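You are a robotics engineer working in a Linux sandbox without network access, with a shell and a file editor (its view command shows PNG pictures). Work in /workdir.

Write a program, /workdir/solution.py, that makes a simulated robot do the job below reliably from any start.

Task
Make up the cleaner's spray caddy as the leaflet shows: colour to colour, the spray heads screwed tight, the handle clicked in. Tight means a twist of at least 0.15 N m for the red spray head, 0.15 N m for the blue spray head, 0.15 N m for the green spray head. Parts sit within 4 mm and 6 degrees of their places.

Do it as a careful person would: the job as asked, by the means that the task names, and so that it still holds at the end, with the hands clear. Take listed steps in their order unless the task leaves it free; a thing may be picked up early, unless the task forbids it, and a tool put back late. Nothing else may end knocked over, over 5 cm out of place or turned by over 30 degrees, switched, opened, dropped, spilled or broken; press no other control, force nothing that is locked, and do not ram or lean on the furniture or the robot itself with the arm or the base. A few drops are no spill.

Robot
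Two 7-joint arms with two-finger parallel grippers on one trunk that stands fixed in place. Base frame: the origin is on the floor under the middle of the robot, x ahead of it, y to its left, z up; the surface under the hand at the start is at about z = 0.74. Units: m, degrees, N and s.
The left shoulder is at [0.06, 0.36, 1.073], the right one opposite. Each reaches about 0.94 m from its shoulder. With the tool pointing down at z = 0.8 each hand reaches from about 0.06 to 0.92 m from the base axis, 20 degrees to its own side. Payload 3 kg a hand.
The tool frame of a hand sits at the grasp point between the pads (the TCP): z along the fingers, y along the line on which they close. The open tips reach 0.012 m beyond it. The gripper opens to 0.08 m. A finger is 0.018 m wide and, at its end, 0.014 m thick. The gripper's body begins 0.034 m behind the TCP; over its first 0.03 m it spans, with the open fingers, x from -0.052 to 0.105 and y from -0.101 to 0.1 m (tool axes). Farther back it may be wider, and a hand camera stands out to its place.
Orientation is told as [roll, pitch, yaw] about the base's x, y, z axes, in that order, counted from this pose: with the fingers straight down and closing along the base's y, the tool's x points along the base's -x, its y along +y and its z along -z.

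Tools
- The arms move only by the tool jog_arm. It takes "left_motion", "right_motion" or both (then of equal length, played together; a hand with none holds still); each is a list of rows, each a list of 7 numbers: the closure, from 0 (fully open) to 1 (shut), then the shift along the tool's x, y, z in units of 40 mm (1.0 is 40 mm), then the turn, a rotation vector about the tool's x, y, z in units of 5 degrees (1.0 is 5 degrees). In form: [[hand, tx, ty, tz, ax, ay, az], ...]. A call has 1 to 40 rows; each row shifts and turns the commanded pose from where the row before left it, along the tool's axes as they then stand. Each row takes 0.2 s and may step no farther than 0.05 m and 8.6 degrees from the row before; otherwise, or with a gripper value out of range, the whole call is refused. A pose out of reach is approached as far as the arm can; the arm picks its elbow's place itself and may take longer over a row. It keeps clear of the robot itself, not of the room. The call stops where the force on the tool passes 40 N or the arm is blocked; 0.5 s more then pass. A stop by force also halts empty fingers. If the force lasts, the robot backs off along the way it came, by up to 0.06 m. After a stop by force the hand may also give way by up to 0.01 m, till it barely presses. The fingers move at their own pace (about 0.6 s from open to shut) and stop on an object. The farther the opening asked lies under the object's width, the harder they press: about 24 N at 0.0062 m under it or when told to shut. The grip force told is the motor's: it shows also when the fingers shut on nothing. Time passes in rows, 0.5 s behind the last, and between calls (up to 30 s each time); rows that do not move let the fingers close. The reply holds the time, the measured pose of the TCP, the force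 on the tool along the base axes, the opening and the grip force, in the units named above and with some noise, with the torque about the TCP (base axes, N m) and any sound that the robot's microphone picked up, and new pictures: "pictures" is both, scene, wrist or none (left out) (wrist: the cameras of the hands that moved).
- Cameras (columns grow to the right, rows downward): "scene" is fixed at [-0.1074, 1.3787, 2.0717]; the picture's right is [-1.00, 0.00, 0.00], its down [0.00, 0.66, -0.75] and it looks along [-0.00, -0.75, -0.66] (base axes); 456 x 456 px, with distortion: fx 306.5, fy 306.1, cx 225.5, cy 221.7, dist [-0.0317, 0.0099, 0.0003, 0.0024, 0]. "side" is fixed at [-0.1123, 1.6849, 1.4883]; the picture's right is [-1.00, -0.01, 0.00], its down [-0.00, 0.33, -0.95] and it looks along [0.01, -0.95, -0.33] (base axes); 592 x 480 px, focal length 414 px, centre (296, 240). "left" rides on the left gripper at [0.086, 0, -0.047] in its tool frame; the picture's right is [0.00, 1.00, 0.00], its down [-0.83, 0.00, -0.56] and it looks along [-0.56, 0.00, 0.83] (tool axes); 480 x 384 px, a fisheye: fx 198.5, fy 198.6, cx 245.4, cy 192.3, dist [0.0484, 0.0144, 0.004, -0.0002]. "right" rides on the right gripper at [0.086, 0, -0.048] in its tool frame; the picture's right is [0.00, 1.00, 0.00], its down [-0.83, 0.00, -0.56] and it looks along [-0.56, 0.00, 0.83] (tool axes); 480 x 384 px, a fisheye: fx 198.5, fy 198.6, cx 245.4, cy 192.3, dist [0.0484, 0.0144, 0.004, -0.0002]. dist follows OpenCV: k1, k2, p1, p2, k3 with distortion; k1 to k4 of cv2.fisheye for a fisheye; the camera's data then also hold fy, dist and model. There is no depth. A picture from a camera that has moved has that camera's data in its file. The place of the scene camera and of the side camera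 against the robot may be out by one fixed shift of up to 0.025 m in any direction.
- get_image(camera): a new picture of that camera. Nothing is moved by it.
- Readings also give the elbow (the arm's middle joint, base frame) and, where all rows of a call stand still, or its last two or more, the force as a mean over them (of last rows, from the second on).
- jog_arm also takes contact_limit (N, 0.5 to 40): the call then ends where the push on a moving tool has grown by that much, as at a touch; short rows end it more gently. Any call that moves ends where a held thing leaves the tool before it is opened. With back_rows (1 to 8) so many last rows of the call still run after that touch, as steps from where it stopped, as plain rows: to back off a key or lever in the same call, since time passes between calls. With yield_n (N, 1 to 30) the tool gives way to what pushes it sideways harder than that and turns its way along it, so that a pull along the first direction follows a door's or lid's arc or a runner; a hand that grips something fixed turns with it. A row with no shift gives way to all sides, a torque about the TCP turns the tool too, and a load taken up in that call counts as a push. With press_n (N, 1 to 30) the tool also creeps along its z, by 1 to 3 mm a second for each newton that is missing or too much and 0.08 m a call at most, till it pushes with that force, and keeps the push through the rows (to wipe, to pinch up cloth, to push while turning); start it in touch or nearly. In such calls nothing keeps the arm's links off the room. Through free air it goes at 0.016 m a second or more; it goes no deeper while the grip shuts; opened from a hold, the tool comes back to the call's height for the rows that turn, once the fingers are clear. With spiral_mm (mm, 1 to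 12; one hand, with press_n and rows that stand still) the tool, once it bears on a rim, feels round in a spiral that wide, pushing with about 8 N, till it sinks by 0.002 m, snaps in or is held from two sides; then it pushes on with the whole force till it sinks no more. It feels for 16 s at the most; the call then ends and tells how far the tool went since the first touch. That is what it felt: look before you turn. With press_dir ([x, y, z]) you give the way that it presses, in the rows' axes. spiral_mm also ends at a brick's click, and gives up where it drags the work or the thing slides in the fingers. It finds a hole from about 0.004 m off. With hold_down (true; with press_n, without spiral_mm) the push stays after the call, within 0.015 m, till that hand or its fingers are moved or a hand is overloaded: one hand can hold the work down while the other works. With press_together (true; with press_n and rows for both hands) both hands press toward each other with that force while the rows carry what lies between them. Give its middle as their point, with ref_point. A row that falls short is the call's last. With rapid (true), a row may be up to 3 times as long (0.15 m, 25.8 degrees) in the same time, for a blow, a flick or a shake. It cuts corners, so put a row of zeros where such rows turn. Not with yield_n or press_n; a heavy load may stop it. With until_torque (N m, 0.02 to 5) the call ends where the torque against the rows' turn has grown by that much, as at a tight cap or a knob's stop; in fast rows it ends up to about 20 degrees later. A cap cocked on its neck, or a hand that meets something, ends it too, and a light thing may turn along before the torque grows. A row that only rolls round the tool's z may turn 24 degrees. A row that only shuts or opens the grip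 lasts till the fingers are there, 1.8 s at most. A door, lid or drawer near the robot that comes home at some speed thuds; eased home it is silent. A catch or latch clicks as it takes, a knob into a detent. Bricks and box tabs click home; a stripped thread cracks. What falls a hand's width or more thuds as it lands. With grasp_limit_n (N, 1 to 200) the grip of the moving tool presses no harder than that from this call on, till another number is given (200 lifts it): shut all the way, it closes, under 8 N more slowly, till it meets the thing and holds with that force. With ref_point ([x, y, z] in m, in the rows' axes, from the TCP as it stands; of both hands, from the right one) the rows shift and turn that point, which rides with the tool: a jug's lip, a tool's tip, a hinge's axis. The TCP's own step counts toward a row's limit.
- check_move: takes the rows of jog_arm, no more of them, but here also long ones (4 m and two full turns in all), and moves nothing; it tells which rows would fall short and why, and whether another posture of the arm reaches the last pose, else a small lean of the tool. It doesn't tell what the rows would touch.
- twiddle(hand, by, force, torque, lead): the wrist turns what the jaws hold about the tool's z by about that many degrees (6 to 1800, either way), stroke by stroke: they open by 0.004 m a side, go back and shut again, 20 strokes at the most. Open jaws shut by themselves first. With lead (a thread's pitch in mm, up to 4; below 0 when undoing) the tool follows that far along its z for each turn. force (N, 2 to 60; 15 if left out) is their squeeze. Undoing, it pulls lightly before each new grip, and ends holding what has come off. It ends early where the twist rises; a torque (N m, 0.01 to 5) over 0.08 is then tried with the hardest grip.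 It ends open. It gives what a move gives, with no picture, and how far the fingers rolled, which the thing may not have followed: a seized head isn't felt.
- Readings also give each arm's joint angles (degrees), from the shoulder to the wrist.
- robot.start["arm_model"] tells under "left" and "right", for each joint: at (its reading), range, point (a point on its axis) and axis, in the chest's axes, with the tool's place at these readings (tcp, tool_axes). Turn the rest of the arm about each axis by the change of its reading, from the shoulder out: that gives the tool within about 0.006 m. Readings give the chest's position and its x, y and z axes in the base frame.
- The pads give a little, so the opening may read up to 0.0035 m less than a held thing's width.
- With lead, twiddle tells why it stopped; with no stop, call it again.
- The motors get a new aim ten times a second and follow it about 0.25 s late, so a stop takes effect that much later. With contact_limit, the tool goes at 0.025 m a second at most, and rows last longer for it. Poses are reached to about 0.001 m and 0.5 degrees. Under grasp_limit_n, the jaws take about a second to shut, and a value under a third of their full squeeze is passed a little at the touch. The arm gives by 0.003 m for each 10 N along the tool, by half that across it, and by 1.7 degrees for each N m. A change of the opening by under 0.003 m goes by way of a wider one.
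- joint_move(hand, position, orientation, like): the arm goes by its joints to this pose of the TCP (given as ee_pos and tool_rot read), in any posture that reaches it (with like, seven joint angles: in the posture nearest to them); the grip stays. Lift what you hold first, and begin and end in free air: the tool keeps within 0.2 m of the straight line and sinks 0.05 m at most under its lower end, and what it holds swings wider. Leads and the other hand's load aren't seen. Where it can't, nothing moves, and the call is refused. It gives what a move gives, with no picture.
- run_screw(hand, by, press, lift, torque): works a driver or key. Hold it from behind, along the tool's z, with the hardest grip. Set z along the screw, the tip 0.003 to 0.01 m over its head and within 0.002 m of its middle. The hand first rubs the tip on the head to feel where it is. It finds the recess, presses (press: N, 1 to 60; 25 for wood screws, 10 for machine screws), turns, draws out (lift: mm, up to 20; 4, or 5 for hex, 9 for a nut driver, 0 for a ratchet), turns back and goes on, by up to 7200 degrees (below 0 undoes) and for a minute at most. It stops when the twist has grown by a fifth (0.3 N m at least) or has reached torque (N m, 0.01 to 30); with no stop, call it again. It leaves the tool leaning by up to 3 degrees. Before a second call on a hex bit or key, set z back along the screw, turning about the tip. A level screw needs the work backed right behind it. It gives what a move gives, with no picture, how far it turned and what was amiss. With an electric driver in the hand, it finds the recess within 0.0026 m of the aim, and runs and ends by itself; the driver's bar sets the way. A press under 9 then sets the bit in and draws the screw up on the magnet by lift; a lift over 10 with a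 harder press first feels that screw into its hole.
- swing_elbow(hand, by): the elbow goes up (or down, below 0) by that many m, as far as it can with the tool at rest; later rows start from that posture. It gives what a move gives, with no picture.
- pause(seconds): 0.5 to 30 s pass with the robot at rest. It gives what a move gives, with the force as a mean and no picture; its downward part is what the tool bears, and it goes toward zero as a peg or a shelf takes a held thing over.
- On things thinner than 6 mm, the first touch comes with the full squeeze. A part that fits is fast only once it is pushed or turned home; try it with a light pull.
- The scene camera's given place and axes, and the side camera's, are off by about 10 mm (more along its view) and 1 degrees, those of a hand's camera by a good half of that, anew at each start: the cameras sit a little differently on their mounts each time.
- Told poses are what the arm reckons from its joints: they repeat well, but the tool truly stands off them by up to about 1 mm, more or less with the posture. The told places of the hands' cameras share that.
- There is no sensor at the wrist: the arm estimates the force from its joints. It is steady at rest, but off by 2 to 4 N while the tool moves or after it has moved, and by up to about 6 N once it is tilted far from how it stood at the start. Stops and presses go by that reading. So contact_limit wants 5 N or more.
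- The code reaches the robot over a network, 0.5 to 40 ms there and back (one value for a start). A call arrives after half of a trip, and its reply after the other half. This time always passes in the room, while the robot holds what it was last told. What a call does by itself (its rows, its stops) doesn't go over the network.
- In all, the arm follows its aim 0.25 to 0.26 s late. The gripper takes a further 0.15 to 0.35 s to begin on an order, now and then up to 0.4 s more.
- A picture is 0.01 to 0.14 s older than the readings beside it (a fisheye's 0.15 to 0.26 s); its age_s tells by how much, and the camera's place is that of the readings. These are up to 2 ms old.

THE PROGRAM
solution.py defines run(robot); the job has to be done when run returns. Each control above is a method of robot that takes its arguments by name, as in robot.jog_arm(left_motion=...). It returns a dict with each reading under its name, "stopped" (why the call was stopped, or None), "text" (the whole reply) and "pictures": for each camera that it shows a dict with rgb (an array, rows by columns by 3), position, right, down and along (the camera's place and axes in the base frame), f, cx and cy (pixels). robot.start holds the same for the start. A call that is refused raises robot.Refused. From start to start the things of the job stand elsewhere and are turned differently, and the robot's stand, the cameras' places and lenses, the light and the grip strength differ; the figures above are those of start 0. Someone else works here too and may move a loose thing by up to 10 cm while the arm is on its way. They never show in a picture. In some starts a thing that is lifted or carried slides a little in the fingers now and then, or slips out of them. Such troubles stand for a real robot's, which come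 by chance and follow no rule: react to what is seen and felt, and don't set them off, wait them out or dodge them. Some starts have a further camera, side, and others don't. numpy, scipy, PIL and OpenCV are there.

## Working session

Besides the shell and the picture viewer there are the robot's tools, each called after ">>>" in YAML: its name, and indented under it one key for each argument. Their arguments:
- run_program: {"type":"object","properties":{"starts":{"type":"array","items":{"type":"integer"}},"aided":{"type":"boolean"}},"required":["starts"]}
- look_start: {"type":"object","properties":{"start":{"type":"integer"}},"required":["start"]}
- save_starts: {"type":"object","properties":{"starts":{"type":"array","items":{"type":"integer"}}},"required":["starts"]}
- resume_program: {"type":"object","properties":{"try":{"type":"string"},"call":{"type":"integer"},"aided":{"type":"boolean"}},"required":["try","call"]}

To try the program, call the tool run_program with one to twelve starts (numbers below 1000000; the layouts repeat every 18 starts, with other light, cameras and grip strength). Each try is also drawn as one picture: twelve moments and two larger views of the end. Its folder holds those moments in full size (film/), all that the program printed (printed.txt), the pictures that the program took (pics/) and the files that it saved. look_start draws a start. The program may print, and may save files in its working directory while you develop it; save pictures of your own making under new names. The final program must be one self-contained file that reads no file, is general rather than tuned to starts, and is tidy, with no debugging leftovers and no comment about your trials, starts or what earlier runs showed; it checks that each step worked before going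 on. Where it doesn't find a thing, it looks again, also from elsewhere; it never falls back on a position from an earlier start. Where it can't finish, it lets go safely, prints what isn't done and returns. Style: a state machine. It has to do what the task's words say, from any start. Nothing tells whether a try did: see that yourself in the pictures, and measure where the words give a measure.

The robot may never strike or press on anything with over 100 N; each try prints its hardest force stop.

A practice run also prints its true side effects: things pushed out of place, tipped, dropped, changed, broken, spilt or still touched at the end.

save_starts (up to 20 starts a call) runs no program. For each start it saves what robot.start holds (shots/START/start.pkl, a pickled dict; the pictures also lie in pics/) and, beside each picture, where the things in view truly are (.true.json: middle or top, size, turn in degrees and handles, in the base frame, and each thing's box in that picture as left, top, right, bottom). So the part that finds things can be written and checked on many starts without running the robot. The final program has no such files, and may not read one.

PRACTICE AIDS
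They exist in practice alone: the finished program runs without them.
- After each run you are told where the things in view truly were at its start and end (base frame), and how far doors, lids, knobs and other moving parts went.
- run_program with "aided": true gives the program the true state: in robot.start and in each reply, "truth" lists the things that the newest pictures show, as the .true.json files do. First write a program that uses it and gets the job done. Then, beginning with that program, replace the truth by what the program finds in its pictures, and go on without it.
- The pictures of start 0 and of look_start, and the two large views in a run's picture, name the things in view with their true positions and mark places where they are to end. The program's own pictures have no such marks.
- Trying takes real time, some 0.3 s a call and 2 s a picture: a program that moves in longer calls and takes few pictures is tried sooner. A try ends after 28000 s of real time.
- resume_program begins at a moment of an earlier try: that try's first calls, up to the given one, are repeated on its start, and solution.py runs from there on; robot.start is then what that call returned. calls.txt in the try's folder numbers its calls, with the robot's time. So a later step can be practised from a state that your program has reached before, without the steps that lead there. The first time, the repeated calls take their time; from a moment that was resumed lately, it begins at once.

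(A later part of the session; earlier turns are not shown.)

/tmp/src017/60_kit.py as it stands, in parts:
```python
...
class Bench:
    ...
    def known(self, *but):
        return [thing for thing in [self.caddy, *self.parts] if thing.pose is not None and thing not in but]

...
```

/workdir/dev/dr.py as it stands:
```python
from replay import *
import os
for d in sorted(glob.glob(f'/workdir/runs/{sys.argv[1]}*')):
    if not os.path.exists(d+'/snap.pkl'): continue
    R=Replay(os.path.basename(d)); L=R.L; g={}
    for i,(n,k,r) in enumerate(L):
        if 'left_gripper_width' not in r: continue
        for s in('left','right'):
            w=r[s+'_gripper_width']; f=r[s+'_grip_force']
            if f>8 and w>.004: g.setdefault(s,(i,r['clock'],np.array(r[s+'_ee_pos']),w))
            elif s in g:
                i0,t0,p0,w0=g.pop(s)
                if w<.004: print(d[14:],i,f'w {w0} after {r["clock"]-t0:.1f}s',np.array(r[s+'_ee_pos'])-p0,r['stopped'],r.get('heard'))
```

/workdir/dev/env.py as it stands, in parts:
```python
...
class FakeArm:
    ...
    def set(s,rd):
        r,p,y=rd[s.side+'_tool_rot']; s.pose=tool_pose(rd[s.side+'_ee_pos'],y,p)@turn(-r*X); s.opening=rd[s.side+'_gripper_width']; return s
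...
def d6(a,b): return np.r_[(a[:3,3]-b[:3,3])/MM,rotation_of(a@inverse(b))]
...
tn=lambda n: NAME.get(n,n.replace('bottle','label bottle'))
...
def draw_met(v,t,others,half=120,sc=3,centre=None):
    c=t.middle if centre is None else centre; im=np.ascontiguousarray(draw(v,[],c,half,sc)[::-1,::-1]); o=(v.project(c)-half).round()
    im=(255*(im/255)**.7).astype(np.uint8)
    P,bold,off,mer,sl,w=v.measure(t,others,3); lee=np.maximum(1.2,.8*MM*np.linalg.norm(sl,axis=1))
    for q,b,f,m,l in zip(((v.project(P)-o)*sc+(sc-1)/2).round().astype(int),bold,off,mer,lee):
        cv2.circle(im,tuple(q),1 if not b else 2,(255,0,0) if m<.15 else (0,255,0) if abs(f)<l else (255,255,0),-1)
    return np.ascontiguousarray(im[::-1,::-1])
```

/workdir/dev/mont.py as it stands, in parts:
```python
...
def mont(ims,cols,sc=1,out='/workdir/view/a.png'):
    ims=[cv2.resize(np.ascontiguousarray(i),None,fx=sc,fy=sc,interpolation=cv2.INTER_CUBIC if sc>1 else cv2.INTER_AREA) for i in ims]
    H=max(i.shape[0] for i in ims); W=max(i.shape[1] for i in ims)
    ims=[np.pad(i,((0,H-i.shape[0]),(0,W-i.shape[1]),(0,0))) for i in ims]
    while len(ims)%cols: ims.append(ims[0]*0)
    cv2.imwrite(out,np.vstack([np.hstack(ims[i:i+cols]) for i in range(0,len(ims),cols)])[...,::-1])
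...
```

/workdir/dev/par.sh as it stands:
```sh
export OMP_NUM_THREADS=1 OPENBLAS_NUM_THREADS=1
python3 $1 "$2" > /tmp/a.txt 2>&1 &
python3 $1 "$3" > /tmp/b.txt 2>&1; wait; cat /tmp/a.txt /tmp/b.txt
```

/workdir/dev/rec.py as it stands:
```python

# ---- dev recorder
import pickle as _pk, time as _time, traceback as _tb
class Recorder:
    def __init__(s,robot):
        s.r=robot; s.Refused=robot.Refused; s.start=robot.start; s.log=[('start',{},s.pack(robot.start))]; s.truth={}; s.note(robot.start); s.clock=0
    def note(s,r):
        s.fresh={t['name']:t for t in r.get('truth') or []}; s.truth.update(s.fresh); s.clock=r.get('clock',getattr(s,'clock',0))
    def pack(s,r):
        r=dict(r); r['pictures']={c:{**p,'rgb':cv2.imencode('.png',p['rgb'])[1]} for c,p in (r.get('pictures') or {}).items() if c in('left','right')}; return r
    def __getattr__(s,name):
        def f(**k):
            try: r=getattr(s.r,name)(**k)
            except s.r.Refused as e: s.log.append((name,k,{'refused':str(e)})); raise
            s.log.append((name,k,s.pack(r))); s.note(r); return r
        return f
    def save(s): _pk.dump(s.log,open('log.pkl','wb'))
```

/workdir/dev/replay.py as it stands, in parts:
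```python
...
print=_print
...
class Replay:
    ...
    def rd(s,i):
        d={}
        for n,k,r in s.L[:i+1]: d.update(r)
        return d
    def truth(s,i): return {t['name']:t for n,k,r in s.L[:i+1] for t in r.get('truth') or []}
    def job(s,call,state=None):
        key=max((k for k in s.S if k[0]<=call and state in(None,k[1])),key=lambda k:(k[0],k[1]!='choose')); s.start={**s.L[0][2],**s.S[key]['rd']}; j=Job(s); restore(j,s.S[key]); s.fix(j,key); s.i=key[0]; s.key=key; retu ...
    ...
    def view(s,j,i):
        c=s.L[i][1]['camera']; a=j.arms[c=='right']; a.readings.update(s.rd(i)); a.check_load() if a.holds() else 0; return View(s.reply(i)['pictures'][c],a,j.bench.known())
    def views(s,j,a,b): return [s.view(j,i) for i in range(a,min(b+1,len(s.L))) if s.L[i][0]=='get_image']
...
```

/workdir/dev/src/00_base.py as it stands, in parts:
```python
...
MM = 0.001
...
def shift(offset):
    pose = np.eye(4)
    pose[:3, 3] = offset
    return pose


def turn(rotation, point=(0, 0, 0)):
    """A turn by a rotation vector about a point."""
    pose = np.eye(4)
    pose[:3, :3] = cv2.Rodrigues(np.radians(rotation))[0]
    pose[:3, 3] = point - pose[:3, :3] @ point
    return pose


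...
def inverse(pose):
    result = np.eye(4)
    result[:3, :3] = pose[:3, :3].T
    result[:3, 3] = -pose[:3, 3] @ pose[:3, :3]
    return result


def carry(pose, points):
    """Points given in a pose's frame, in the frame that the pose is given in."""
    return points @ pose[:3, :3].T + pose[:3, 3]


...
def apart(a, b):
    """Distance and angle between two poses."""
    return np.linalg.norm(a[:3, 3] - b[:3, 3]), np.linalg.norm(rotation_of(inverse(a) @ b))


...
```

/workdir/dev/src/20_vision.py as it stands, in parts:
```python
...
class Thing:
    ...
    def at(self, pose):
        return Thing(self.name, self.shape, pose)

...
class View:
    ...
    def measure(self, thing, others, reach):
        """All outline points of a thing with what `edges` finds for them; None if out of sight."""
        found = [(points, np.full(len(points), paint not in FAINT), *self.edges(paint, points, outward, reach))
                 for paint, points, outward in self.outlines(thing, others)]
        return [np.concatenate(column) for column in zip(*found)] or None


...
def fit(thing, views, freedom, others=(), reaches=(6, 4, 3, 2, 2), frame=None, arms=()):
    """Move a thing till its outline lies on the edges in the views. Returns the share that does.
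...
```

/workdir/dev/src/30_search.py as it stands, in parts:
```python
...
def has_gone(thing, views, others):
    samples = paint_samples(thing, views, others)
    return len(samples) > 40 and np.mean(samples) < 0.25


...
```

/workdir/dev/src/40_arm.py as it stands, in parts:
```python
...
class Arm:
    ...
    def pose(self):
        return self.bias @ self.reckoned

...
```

```bash
cd /workdir/dev; export OMP_NUM_THREADS=1 OPENBLAS_NUM_THREADS=1; python3 - <<'E'
from replay import *
for run,i in (('017_start10',615),('017_start14',230),('017_start15',387),('017_start16',487)):
    R=Replay(run); j=R.job(i-1); n=tn(j.part.name); s=j.arm.side; a=R.truth(i-1)[n]; b=R.truth(min(i+45,len(R.L)-1))[n]
    P=FakeArm(s).set(R.rd(i-1)).pose; path=[]
    for m in np.array(R.L[i][1][s+'_motion']): P=P@shift(m[1:4]*.04)@turn(m[4:]*5); path.append(P[:3,3].round(2).tolist())
    print(run,n,len(R.L),R.L[i-1][2]['clock'],R.L[i][2]['clock'],a['centre'],a['tilt'],'->',b['centre'],b['tilt'],R.rd(i-1)[s+'_ee_pos'],R.rd(i)[s+'_ee_pos']); print('   ',path[:15])
E
tail -5 ../runs/017_start14/printed.txt; ls ../runs/017_start14
```

```text
017_start10 green spray head 618 1144.8 1148.0 [0.515, 0.037, 0.978] 3 -> [0.584, 0.281, 0.755] 97 [0.5176, 0.0222, 0.9987] [0.6248, 0.3372, 0.9055]
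    [[0.53, 0.05, 0.99], [0.54, 0.08, 0.98], [0.54, 0.1, 0.98], [0.55, 0.13, 0.97], [0.56, 0.15, 0.96], [0.57, 0.18, 0.95], [0.58, 0.21, 0.94], [0.59, 0.23, 0.94], [0.6, 0.26, 0.93], [0.61, 0.29, 0.92], [0.62, 0.31, 0.91], [0.63, 0.34, 0.91], [0.64, 0.37, 0.9], [0.64, 0.39, 0.89], [0.65, 0.42, 0.88]]
017_start14 red spray head 233 465.7 467.9 [0.54, 0.15, 0.794] 0 -> [0.577, 0.114, 0.769] 0 [0.5254, 0.1494, 0.8144] [0.6334, 0.0458, 0.9087]
    [[0.54, 0.13, 0.83], [0.56, 0.12, 0.84], [0.57, 0.1, 0.86], [0.59, 0.09, 0.87], [0.6, 0.07, 0.88], [0.62, 0.06, 0.9], [0.64, 0.04, 0.91], [0.65, 0.03, 0.92], [0.67, 0.01, 0.94], [0.68, -0.0, 0.95], [0.7, -0.02, 0.97], [0.72, -0.03, 0.98], [0.73, -0.05, 0.99], [0.73, -0.05, 0.99], [0.73, -0.05, 0.99]]
017_start15 green spray head 525 762.0 763.9 [0.923, 0.158, 0.794] 0 -> [0.921, 0.193, 0.755] 97 [0.9083, 0.1592, 0.8151] [0.8882, 0.1416, 0.8962]
    [[0.91, 0.16, 0.84], [0.91, 0.16, 0.86], [0.91, 0.16, 0.88], [0.91, 0.16, 0.88], [0.89, 0.15, 0.89], [0.87, 0.13, 0.9], [0.85, 0.12, 0.92], [0.83, 0.1, 0.93], [0.81, 0.09, 0.94], [0.79, 0.07, 0.96], [0.78, 0.06, 0.97], [0.76, 0.05, 0.98], [0.74, 0.03, 1.0], [0.74, 0.03, 1.0], [0.74, 0.03, 1.0]]
017_start16 black carrying handle 820 936.2 938.4 [0.645, -0.31, 0.817] 0 -> [0.645, -0.31, 0.817] 0 [0.6003, -0.3103, 0.8813] [0.6001, -0.3105, 0.9395]
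    [[0.6, -0.31, 0.89], [0.6, -0.31, 0.9], [0.6, -0.31, 0.91], [0.6, -0.31, 0.92], [0.6, -0.31, 0.93], [0.6, -0.31, 0.94]]
  File "solution.py", line 1619, in survey
    change = (0, 1, -1)[self.troubles[self.part] % 3]
             ~~~~~~~~~~^^^^^^^^^^^^^^^^^^^^^^^^^^^^^^
TypeError: tuple indices must be integers or slices, not float

calls.txt
dev.txt
film
film.png
log.pkl
pics
printed.txt
setting.pkl
snap.pkl
solution.py
```

```bash
cd /workdir/dev; cp -r src /tmp/src017b
cat > t1.py <<'E'
from replay import *
import os
rng=np.random.default_rng(0); res={}
for run in sorted(r for r in os.listdir('/workdir/runs') if r[:3]=='017')[int(sys.argv[1])::2]:
    R=Replay(run); keys=sorted(R.S)
    for c,st in keys:
        if st not in('put_in','screw'): continue
        j=R.job(c,st); b=j.bench; ids=[i for i in range(c+1,min(c+7,len(R.L))) if R.L[i][0]=='get_image'][:1+(st=='put_in')]
        for n,i in enumerate(ids):
            v=R.view(j,i); O=b.known(b.caddy); u=b.caddy.at(b.caddy.pose); s=fit(u,[v],[10,10,.7,0,0,10],O,(10,7,5,3,2,2))
            w=b.caddy.at(turn(rng.normal()*8*Z,b.caddy.middle)@shift(carry(turn(rng.uniform(0,360)*Z),rng.uniform(.02,.1)*X))@b.caddy.pose); f=fit(w,[v],[10,10,.7,0,0,10],O,(10,7,5,3,2,2))
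            res.setdefault((st,n),[]).append((s,f*(apart(w.pose,u.pose)[0]>.004)*(not has_gone(w,[v],O))))
            if s<.55: print(run,i,st,n,j.part.name,round(s,2))
for k,r in res.items(): r=np.array(r); print(k,len(r),np.percentile(r[:,0],(0,3,10,50)),np.percentile(r[:,1],(50,90,97,100)))
E
sh par.sh t1.py 0 1
```

```text
017_start16 575 put_in 0 squeegee 0.54
017_start16 650 put_in 0 squeegee 0.5
017_start3 381 screw 0 blue spray head 0.54
017_start3 429 screw 0 green spray head 0.48
017_start6 301 put_in 1 blue spray head 0.33
('put_in', 0) 67 [0.5  0.56 0.66 0.76] [0.23 0.3  0.32 0.48]
('put_in', 1) 67 [0.33 0.63 0.67 0.77] [0.21 0.29 0.33 0.37]
('screw', 0) 78 [0.48 0.55 0.62 0.72] [0.24 0.32 0.36 0.38]
017_start10 525 put_in 0 green spray head 0.42
017_start10 527 put_in 1 green spray head 0.48
017_start10 532 put_in 0 green spray head 0.45
017_start10 534 put_in 1 green spray head 0.4
017_start10 599 put_in 0 green spray head 0.49
017_start10 601 put_in 1 green spray head 0.48
017_start10 606 put_in 0 green spray head 0.47
017_start10 608 put_in 1 green spray head 0.42
017_start10 611 put_in 0 green spray head 0.47
017_start10 613 put_in 1 green spray head 0.45
017_start15 392 put_in 0 green spray head 0.48
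017_start4 339 screw 0 green spray head 0.54
017_start7 349 put_in 1 green spray head 0.47
017_start7 420 put_in 0 green spray head 0.55
017_start7 422 put_in 1 green spray head 0.49
017_start7 479 screw 0 green spray head 0.54
017_start7 520 screw 0 green spray head 0.53
('put_in', 0) 72 [0.42 0.47 0.56 0.78] [0.24 0.33 0.35 0.4 ]
('put_in', 1) 71 [0.4  0.45 0.64 0.78] [0.25 0.32 0.37 0.39]
('screw', 0) 85 [0.53 0.56 0.63 0.74] [0.28 0.33 0.41 0.44]
```

```bash
cd /workdir/dev; export OMP_NUM_THREADS=1 OPENBLAS_NUM_THREADS=1; cat > t2.py <<'E'
from replay import *
ims=[]
for a in sys.argv[1:]:
    run,i=a.split(':'); i=int(i); R=Replay(run); j=R.job(i); b=j.bench; v=R.view(j,i); O=b.known(b.caddy); u=b.caddy.at(b.caddy.pose); print(fit(u,[v],[10,10,.7,0,0,10],O,(10,7,5,3,2,2)),d6(u.pose,b.caddy.pose))
    ims.append(draw_met(v,u,O,centre=carry(v.camera,np.array([0,-.02,.2])),half=190,sc=2))
mont(ims,2)
E
python3 t2.py 017_start10:534 017_start7:349
```

```text
0.44531865393346054 [-0.5  -2.92  0.08  0.   -0.    0.26]
0.4680244380472807 [ 0.26  0.15  0.12  0.   -0.    0.03]
```

View /workdir/view/a.png

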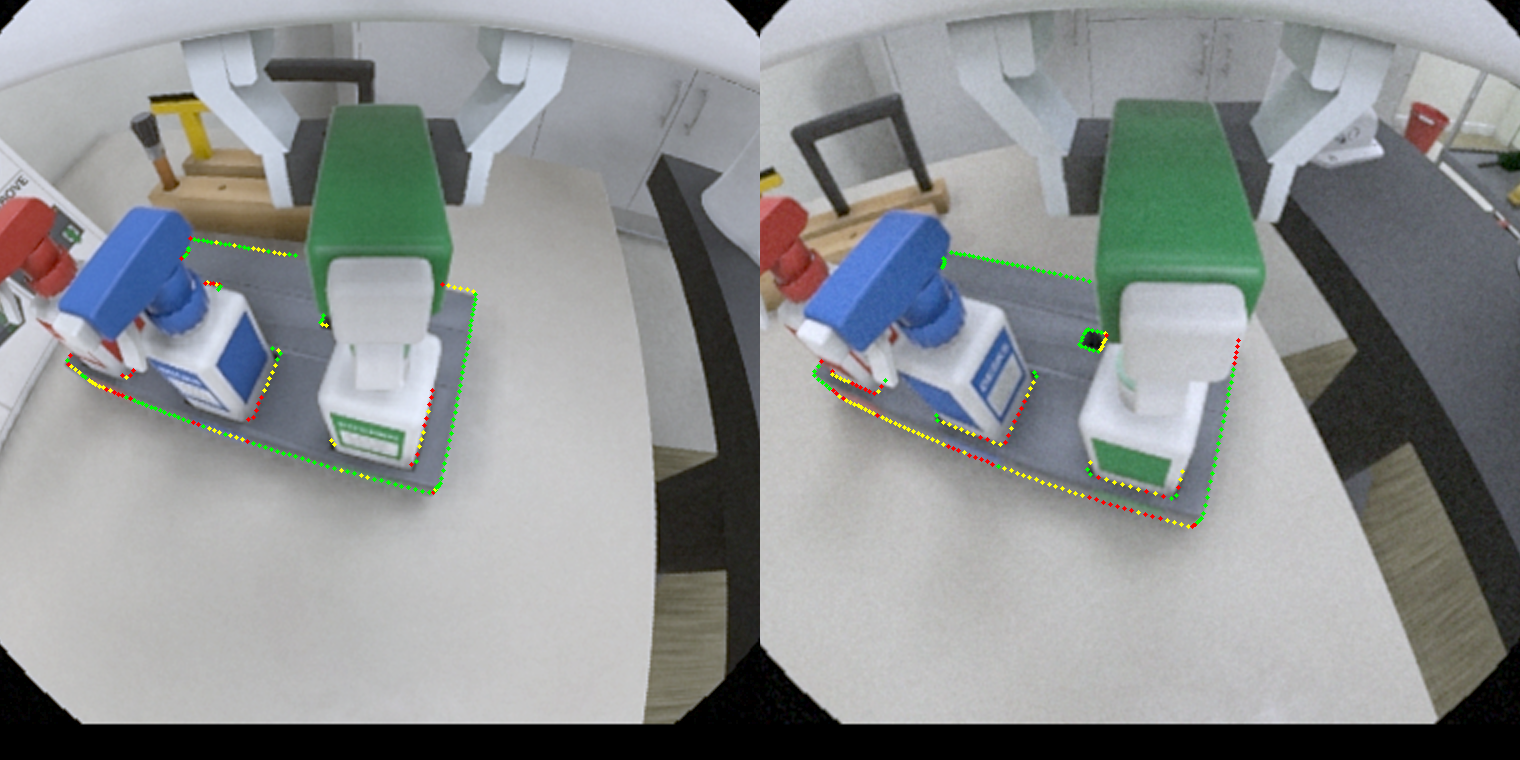

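```bash
cd /workdir/dev; export OMP_NUM_THREADS=1 OPENBLAS_NUM_THREADS=1; cat > t3.py <<'E'
from replay import *
import os
D={}
for run in sorted(r for r in os.listdir('/workdir/runs') if r[:3]=='017'):
    R=Replay(run); c=min(k[0] for k in R.S if k[1]=='choose'); j=R.job(c,'choose'); V=R.views(j,1,c); t=j.bench.caddy; O=j.bench.known(t); fit(t,V,[3,3,.3,0,0,2],O,(3,2,2))
    for v in V:
        m=v.measure(t,O,4)
        if not m: continue
        P,bold,off,mer,sl,w=m; L=carry(inverse(t.pose),P)/MM; S=sl@t.pose[:3,:3]*MM
        for l,s,o,me in zip(L,S,off,mer):
            if me<.4 or np.linalg.norm(s)<.55: continue
            x,y,z=l.round(1)
            if z in(0,42) and abs(y)==75: k=('y',y,z); a=(s[1]*np.sign(y),s[2])
            elif z in(0,42) and abs(x)==155: k=('x',x,z); a=(s[0]*np.sign(x),s[2])
            elif abs(x)==155: k=('corner',); a=(np.linalg.norm(s),0)
            elif z==42 and y<-10: k=('pocket',y if y in(-68.4,-13.6) else 0); a=(np.linalg.norm(s[:2]),s[2])
            elif z==42: k=('small',round(x/50)); a=(np.linalg.norm(s[:2]),s[2],s[0],s[1])
            else: k=('label',z if z in(11,35) else 0); a=(-s[1],s[2]) if k[1] else (abs(s[0]),-s[1])
            D.setdefault(k,[]).append((*a,o))
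for k in sorted(D):
    d=np.array(D[k]); A,o=d[:,:-1],d[:,-1]; w=np.ones(len(o))
    for _ in range(8): x=np.linalg.lstsq(A*w[:,None],o*w,rcond=None)[0]; w=1/np.sqrt(1+((A@x-o)/.5)**2)
    el=np.degrees(np.arctan2(A[:,1],A[:,0])); n=np.linalg.norm(A[:,:2],axis=1)
    print([str(q) for q in k],len(o),'out,up',x,'mad',np.median(abs(A@x-o)).round(2),[(b,float(np.median((o/n)[abs(el-b)<7.5]).round(1))) for b in range(-75,76,15) if (abs(el-b)<7.5).sum()>60 and len(k)==3])
E
python3 t3.py
```

```text
['corner'] 776 out,up [-0.44  0.  ] mad 0.35 []
['label', '0'] 128 out,up [-1.02  0.43] mad 0.29 []
['label', '11.0'] 157 out,up [0.31 4.01] mad 0.2 []
['label', '35.0'] 250 out,up [ 0.14 -2.68] mad 0.47 []
['pocket', '-68.4'] 4435 out,up [ 0.12 -0.16] mad 0.18 []
['pocket', '-13.6'] 4441 out,up [ 0.09 -0.53] mad 0.17 []
['pocket', '0'] 8837 out,up [-0.   -0.37] mad 0.17 []
['small', '-2'] 3098 out,up [ 0.05  0.72 -0.02  0.06] mad 0.13 []
['small', '-1'] 2643 out,up [ 0.04 -0.07  0.01  0.05] mad 0.12 []
['small', '1'] 2725 out,up [ 0.05 -0.08  0.    0.06] mad 0.13 []
['small', '2'] 3427 out,up [ 0.01  0.06 -0.24 -0.03] mad 0.14 []
['x', '-155.0', '0.0'] 226 out,up [-1.52  1.11] mad 0.8 [(0, -1.6)]
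['x', '-155.0', '42.0'] 2731 out,up [0.03 0.14] mad 0.12 [(0, -0.5), (15, 0.1), (30, 0.1), (45, 0.2)]
['x', '155.0', '0.0'] 40 out,up [-0.   12.69] mad 0.8 []
['x', '155.0', '42.0'] 3177 out,up [-0.14  0.18] mad 0.12 [(0, -0.1), (15, -0.1), (30, 0.0), (45, 0.0)]
['y', '-75.0', '0.0'] 1106 out,up [ 0.46 29.45] mad 0.41 [(-15, -3.8), (0, -1.4)]
['y', '-75.0', '42.0'] 5522 out,up [0.02 0.02] mad 0.14 [(0, 0.0), (15, 0.0), (30, 0.1), (45, -0.1)]
['y', '75.0', '0.0'] 686 out,up [-2.23  7.09] mad 0.41 [(-15, -3.3), (0, -2.9)]
['y', '75.0', '42.0'] 5292 out,up [0.02 0.42] mad 0.18 [(0, -0.2), (15, 0.2), (30, 0.2), (45, 0.3)]
```

```bash
cd /workdir/dev; wc -l src/*; cat src/00_base.py src/10_shapes.py
```

```text
  100 src/00_base.py
  230 src/10_shapes.py
  301 src/20_vision.py
  287 src/30_search.py
  221 src/40_arm.py
  189 src/50_plan.py
  207 src/60_kit.py
  409 src/70_job.py
 1944 total
"""Make up the spray caddy as its leaflet shows.

Bottles, refills, spray heads, handle, squeegee and brush go in, in the leaflet's order. Every
thing is found by fitting its shape to the pictures of the hand cameras, and every grasp and way
is checked against what stands around. The state machine is the class Job at the end.

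Poses are 4 x 4 matrices in the base frame. Lengths are in m (shapes in mm), angles in degrees.
"""
import contextlib
import itertools
from collections import Counter, namedtuple
from enum import Enum, auto
from functools import lru_cache

import cv2
import numpy as np
from scipy import ndimage
from scipy.spatial import ConvexHull, cKDTree
from scipy.spatial.distance import cdist
from scipy.spatial.transform import Rotation

MM = 0.001
TABLE = 0.74
X, Y, Z = np.eye(3)


class Trouble(Exception):
    """A step did not work; the state machine looks again and decides how to go on."""


# ---------------------------------------------------------------------------------- geometry

def unit(vectors):
    return vectors / (np.linalg.norm(vectors, axis=-1, keepdims=True) + 1e-12)


def across(vector, axis):
    """The unit vector nearest to `vector` that stands square to `axis`."""
    return unit(vector - (vector @ axis) * axis)


def wrap(angle, about=0.0):
    return about + (angle - about + 180) % 360 - 180


def shift(offset):
    pose = np.eye(4)
    pose[:3, 3] = offset
    return pose


def turn(rotation, point=(0, 0, 0)):
    """A turn by a rotation vector about a point."""
    pose = np.eye(4)
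    pose[:3, :3] = cv2.Rodrigues(np.radians(rotation))[0]
    pose[:3, 3] = point - pose[:3, :3] @ point
    return pose


def rotation_of(pose):
    return Rotation.from_matrix(pose[:3, :3]).as_rotvec(degrees=True)


def inverse(pose):
    result = np.eye(4)
    result[:3, :3] = pose[:3, :3].T
    result[:3, 3] = -pose[:3, 3] @ pose[:3, :3]
    return result


def carry(pose, points):
    """Points given in a pose's frame, in the frame that the pose is given in."""
    return points @ pose[:3, :3].T + pose[:3, 3]


def angle_between(a, b):
    return np.degrees(np.arccos(np.clip(a @ b, -1, 1)))


def swing(a, b):
    """The shortest rotation vector that takes direction a to direction b."""
    return unit(np.cross(a, b)) * angle_between(a, b)


def heading(vector):
    return np.degrees(np.arctan2(vector[1], vector[0]))


def apart(a, b):
    """Distance and angle between two poses."""
    return np.linalg.norm(a[:3, 3] - b[:3, 3]), np.linalg.norm(rotation_of(inverse(a) @ b))


FINGERS_DOWN = turn(180 * Y)


def tool_pose(position, yaw=0.0, pitch=0.0):
    return shift(position) @ turn(yaw * Z) @ turn(pitch * Y) @ FINGERS_DOWN


# ------------------------------------------------------------------------------------ shapes

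def box(xs, ys, zs):
    return np.array(list(itertools.product(xs, ys, zs)), float)


def ring(radius, z, x=0, y=0):
    angles = np.radians(np.arange(0, 360, 15))
    return np.c_[x + radius * np.cos(angles), y + radius * np.sin(angles), np.full(24, z)]


def lathe(*rings):
    return np.vstack([ring(radius, z) for radius, z in rings])


def prism(half_width, *profile, bevel=0.0):
    inset = profile - bevel * np.sign(profile - np.mean(profile, axis=0))
    return np.array([(x, side * y, z) for y, points in ((half_width - bevel, profile), (half_width, inset))
                     for x, z in points for side in (-1, 1)], float)


def oblong(x, y, z, half_x, half_y):
    return np.array([(x + i * half_x, y + j * half_y, z)
                     for i, j in ((1, 1), (-1, 1), (-1, -1), (1, -1))], float)


def rounded_square(half, radius, z):
    return np.vstack([ring(radius, z, x, y)[::2]
                      for x, y, _ in oblong(0, 0, z, half - radius, half - radius)])


def peg(x, half_x, half_y, height):
    """An upright bar with a tapered foot."""
    return np.vstack([oblong(x, 0, 0, half_x - 2, half_y - 2), oblong(x, 0, 3.5, half_x, half_y),
                      oblong(x, 0, height, half_x, half_y)])


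def beads(a, b, spacing):
    count = max(1, round(np.linalg.norm(b - a) / spacing))
    return a + np.outer((np.arange(count) + 0.5) / count, b - a)


class Solid:
    """A convex piece of one paint (None: a paint that is not looked for)."""

    def __init__(self, paint, corners, spacing=2.5):
        hull = ConvexHull(corners * MM)
        self.paint = paint
        self.corners = hull.points[hull.vertices]
        self.bounds = hull.min_bound, hull.max_bound
        self.planes = np.unique(hull.equations.round(6), axis=0)
        edges = []
        for i, neighbours in enumerate(hull.neighbors):
            for j in neighbours[neighbours > i]:
                faces = hull.equations[[i, j], :3]
                if faces[0] @ faces[1] < 0.9999:
                    a, b = hull.points[np.intersect1d(hull.simplices[i], hull.simplices[j])]
                    edges += [(point, unit(b - a), *faces) for point in beads(a, b, spacing * MM)]
        self.edges = np.array(edges)  # point, direction and the normals of the two faces
        triangles = hull.points[hull.simplices]
        sides = triangles[:, 1:] - triangles[:, :1]
        areas = np.linalg.norm(np.cross(sides[:, 0], sides[:, 1]), axis=1)
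        random = np.random.default_rng(0)
        chosen = random.choice(len(areas), int(hull.area / (1.6 * spacing * MM) ** 2) + 1,
                               p=areas / areas.sum())
        self.skin = np.einsum("ni,nij->nj", random.dirichlet([1, 1, 1], len(chosen)),
                              triangles[chosen])
        self.normals = hull.equations[chosen, :3]

    def distance(self, points):
        """How far points lie outside (a lower bound; below zero inside)."""
        return (points @ self.planes[:, :3].T + self.planes[:, 3]).max(axis=-1)

    def hit(self, origin, rays):
        """How far along each ray the solid begins; infinite where the ray misses it."""
        slope = rays @ self.planes[:, :3].T + 1e-12
        reach = -(self.planes[:, :3] @ origin + self.planes[:, 3]) / slope
        enter = np.where(slope < 0, reach, 0).max(axis=1)
        leave = np.where(slope > 0, reach, np.inf).min(axis=1)
        return np.where(enter < leave, enter, np.inf)

    def outline(self, eye):
        """Points of the outline as seen from `eye`, the way out of the solid at each, and the
        normal of the flat face that ends there (zero on a round one)."""
        sight = eye - self.edges[:, 0]
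        facing = np.einsum("nij,nj->ni", self.edges[:, 2:], sight) > 0
        on = facing[:, 0] != facing[:, 1]
        edges = self.edges[on]
        outward = unit(np.cross(edges[:, 1], sight[on]))
        sign = np.sign((outward * (edges[:, 2] + edges[:, 3])).sum(axis=1, keepdims=True))
        sharp = (edges[:, 2] * edges[:, 3]).sum(axis=1, keepdims=True) < 0.8
        return edges[:, 0], outward * sign, sharp * np.where(facing[on, :1], edges[:, 2], edges[:, 3])


class Patch:
    """A flat mark on a surface: a label or the mouth of a hole. Corners run anticlockwise."""

    def __init__(self, paint, corners, spacing=3.0):
        self.paint = paint
        self.corners = corners * MM
        self.normal = unit(np.cross(corners[1] - corners[0], corners[2] - corners[1]))
        self.edges = np.array([(point, unit(b - a))
                               for a, b in zip(self.corners, np.roll(self.corners, -1, axis=0))
                               for point in beads(a, b, spacing * MM)])

    def covers(self, points):
        outward = np.cross(self.edges[:, 1], self.normal)
        inside = (points @ outward.T < (self.edges[:, 0] * outward).sum(axis=1)).all(axis=1)
        return inside & (np.abs((points - self.corners[0]) @ self.normal) < MM)

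    def hit(self, origin, rays):
        slope = rays @ self.normal
        reach = (self.corners[0] - origin) @ self.normal / np.minimum(slope, -1e-12)
        return np.where((slope < 0) & self.covers(origin + reach[:, None] * rays), reach, np.inf)

    def outline(self, eye):
        sight = unit(eye - self.edges[:, 0])
        on = sight @ self.normal > 0.25
        return self.edges[on, 0], unit(np.cross(self.edges[on, 1], sight[on])), 0 * sight[on]


class Shape:
    """Solids and patches in a frame whose origin is the middle of the foot, z up.

    `rests` are the turns from upright in which the thing can lie, `period` the turn about z
    after which it looks the same (0: any), `key` the paint by which it is first spotted, and
    `rack` the height of the rack in which it is kept.
    """

    def __init__(self, key, solids, patches=(), rests=(), period=360, rack=0):
        self.key, self.solids, self.pieces = key, solids, [*solids, *patches]
        self.period, self.rack = period, rack * MM
        self.corners = np.vstack([solid.corners for solid in solids])
        self.middle = (self.corners.min(axis=0) + self.corners.max(axis=0)) / 2
        self.radius = np.linalg.norm(self.corners - self.middle, axis=1).max()
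        self.height = self.corners[:, 2].max()
        skin = np.vstack([solid.skin for solid in solids])
        normals = np.vstack([solid.normals for solid in solids])
        paints = np.array([solid.paint for solid in solids for _ in solid.skin], object)
        for patch in patches:
            paints[patch.covers(skin)] = patch.paint
        outside = self.distance(skin + 0.5 * MM * normals) > 0
        self.skin, self.normals, self.paints = skin[outside], normals[outside], paints[outside]
        cloud = np.vstack([self.corners, *[solid.edges[:, 0] for solid in solids], self.skin])
        self.cloud = cloud[np.unique(np.round(cloud / (4 * MM)), axis=0, return_index=True)[1]]
        self.rests = [self.resting(turn(rotation)) for rotation in (0 * Z, *rests)]

    def resting(self, turned):
        """The turned shape with its middle over the origin and its lowest point at z = 0."""
        x, y, _ = carry(turned, self.middle)
        return shift([-x, -y, -carry(turned, self.corners)[:, 2].min()]) @ turned

    def distance(self, points):
        return np.min([solid.distance(points) for solid in self.solids], axis=0)


def bottle_shape(colour):
    body = np.vstack([rounded_square(*level)
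                      for level in ((23, 5, 0), (25.7, 6, 4), (25.7, 6, 107.5), (20.5, 6, 114))])
    label = np.array([(26, -18.6, 48), (26, 18.6, 48), (26, 18.6, 104.4), (26, -18.6, 104.4)])
    labels = [Patch(colour, carry(turn(angle * Z), label)) for angle in (0, 90, 180, 270)]
    return Shape(colour, [Solid("pale", body), Solid(None, lathe((13.5, 114), (13.5, 133)))],
                 labels + [Patch("dark", ring(9.6, 133))], rests=[90 * X], period=90)


def refill_shape(colour):
    return Shape(colour, [Solid(None, lathe((3, 0), (3, 60))),
                          Solid(colour, lathe((5.2, 60), (7.3, 62.5), (8.5, 67), (8.5, 100.2))),
                          Solid(colour, lathe((12.8, 100.2), (12.8, 102.4))),
                          Solid(colour, lathe((5.6, 102.4), (5.6, 116)))],
                 rests=[84.5 * X], period=0, rack=58)


def head_shape(colour):
    body = prism(12, (-22.6, 40.4), (-17.5, 34.8), (18, 34.8), (42.8, 43), (42.8, 57), (41.3, 58.2),
                 (-12.5, 58.2), (-18.5, 55), bevel=1)
    trigger = prism(5.5, (26, 38), (33, 40), (41, 10), (38, 9), (30, 24))
    return Shape(colour, [Solid(colour, lathe((15.8, 0), (16.6, 4), (16.6, 16.2))),
                          Solid(colour, lathe((13.6, 16.2), (13.6, 36))),
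                          Solid(colour, body),
                          Solid("pale", prism(7.8, (41, 43.3), (51, 43.3), (51, 57), (41, 57), bevel=1)),
                          Solid("pale", trigger)],
                 rests=[97 * X, -97 * X, 180 * X])


POCKETS = {"red": (-110, -41), "blue": (0, -41), "green": (110, -41)}
HANDLE_SITE, SQUEEGEE_SITE, BRUSH_SITE = (0, 23), (100, 57), (-110, 57)
CADDY = Shape(
    "grey", [Solid("grey", box((-155, 155), (-75, 75), (0, 42)), spacing=5)],
    [Patch("dark", oblong(x, y, 42, 27.4, 27.4), spacing=5) for x, y in POCKETS.values()]
    + [Patch("dark", oblong(x, HANDLE_SITE[1], 42, 7.9, 7.9)) for x in (-55, 55)]
    + [Patch("dark", oblong(*SQUEEGEE_SITE, 42, 12.5, 7.2)), Patch("dark", ring(10, 42, *BRUSH_SITE))]
    + [Patch(colour, carry(turn(90 * X), oblong(x, 23, 75, 23, 12)), spacing=6)
       for colour, (x, _) in POCKETS.items()])
HANDLE = Shape(
    "black", [Solid("black", peg(x, 6.9, 6.9, 125)) for x in (-55, 55)]
    + [Solid("black", np.vstack([box((-59 - x, 59 + x), (-4.9 - y, 4.9 + y), (128 - z, 140 + z))
                                 for x, y, z in ((4, 1, 1), (1, 4, 1), (1, 1, 4))]))],
    rests=[89 * X], period=180, rack=34)
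SQUEEGEE = Shape(
    "yellow", [Solid("yellow", peg(0, 11, 5.6, 89)),
               Solid("yellow", box((-49.8, 49.8), (-4.3, 4.3), (89, 102.5))),
               Solid("dark", box((-49.8, 49.8), (-1.4, 1.4), (102.5, 112)))],
    rests=[90 * X], period=180, rack=34)
BRUSH = Shape(
    "black", [Solid("brown", lathe((6, 0), (7.9, 3.5), (7.9, 85))), Solid(None, lathe((9.2, 85), (9.2, 100.5))),
              Solid("black", lathe((9.5, 100.5), (13.2, 124.4), (10.8, 130)))],
    rests=[88 * X], period=0, rack=58)
LEAFLET_LEAN = turn(-60 * Y)
LEAFLET = Shape("pale", [Solid("pale", prism(212, (-2, 0), (152, 266), (160, 266), (195, 0)), spacing=4)])
LEAFLET_TO_WALL = 0.21
PADS = np.array([(0, 45, 2), (0, -45, 2)]) * MM  # the middles of the open finger pads


@lru_cache(maxsize=None)
def hand_solids(opening):
    """The hand in its tool frame, for an opening in whole mm. The four finger pieces come first."""
    half = opening / 2
    finger = [box((-9, 9), (half, half + 14), (-7, 12)),
              np.vstack([box((-9, 9), (half + 5, half + 14), (-7,)),
                         box((-10.5, 10.5), (half + 9, half + 26), (-26, -36))])]
    body = np.vstack([box((-17, 17), (-101, 101), (-34,)), box((-25, 25), (-103, 103), (-55, -112)),
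                      box((-32, 32), (-45, 45), (-80, -112))])
    camera = prism(14, (76, -62), (97, -46), (110, -70), (90, -85), (30, -100), (30, -90))
    pieces = [piece * (1, side, 1) for piece in finger for side in (1, -1)]
    pieces += [body, camera, box((-53, -25), (-17, 17), (-46, -84)),
               lathe((50, -108), (50, -270))[::3]]
    return [Solid(None, piece, spacing=8) for piece in pieces]
```

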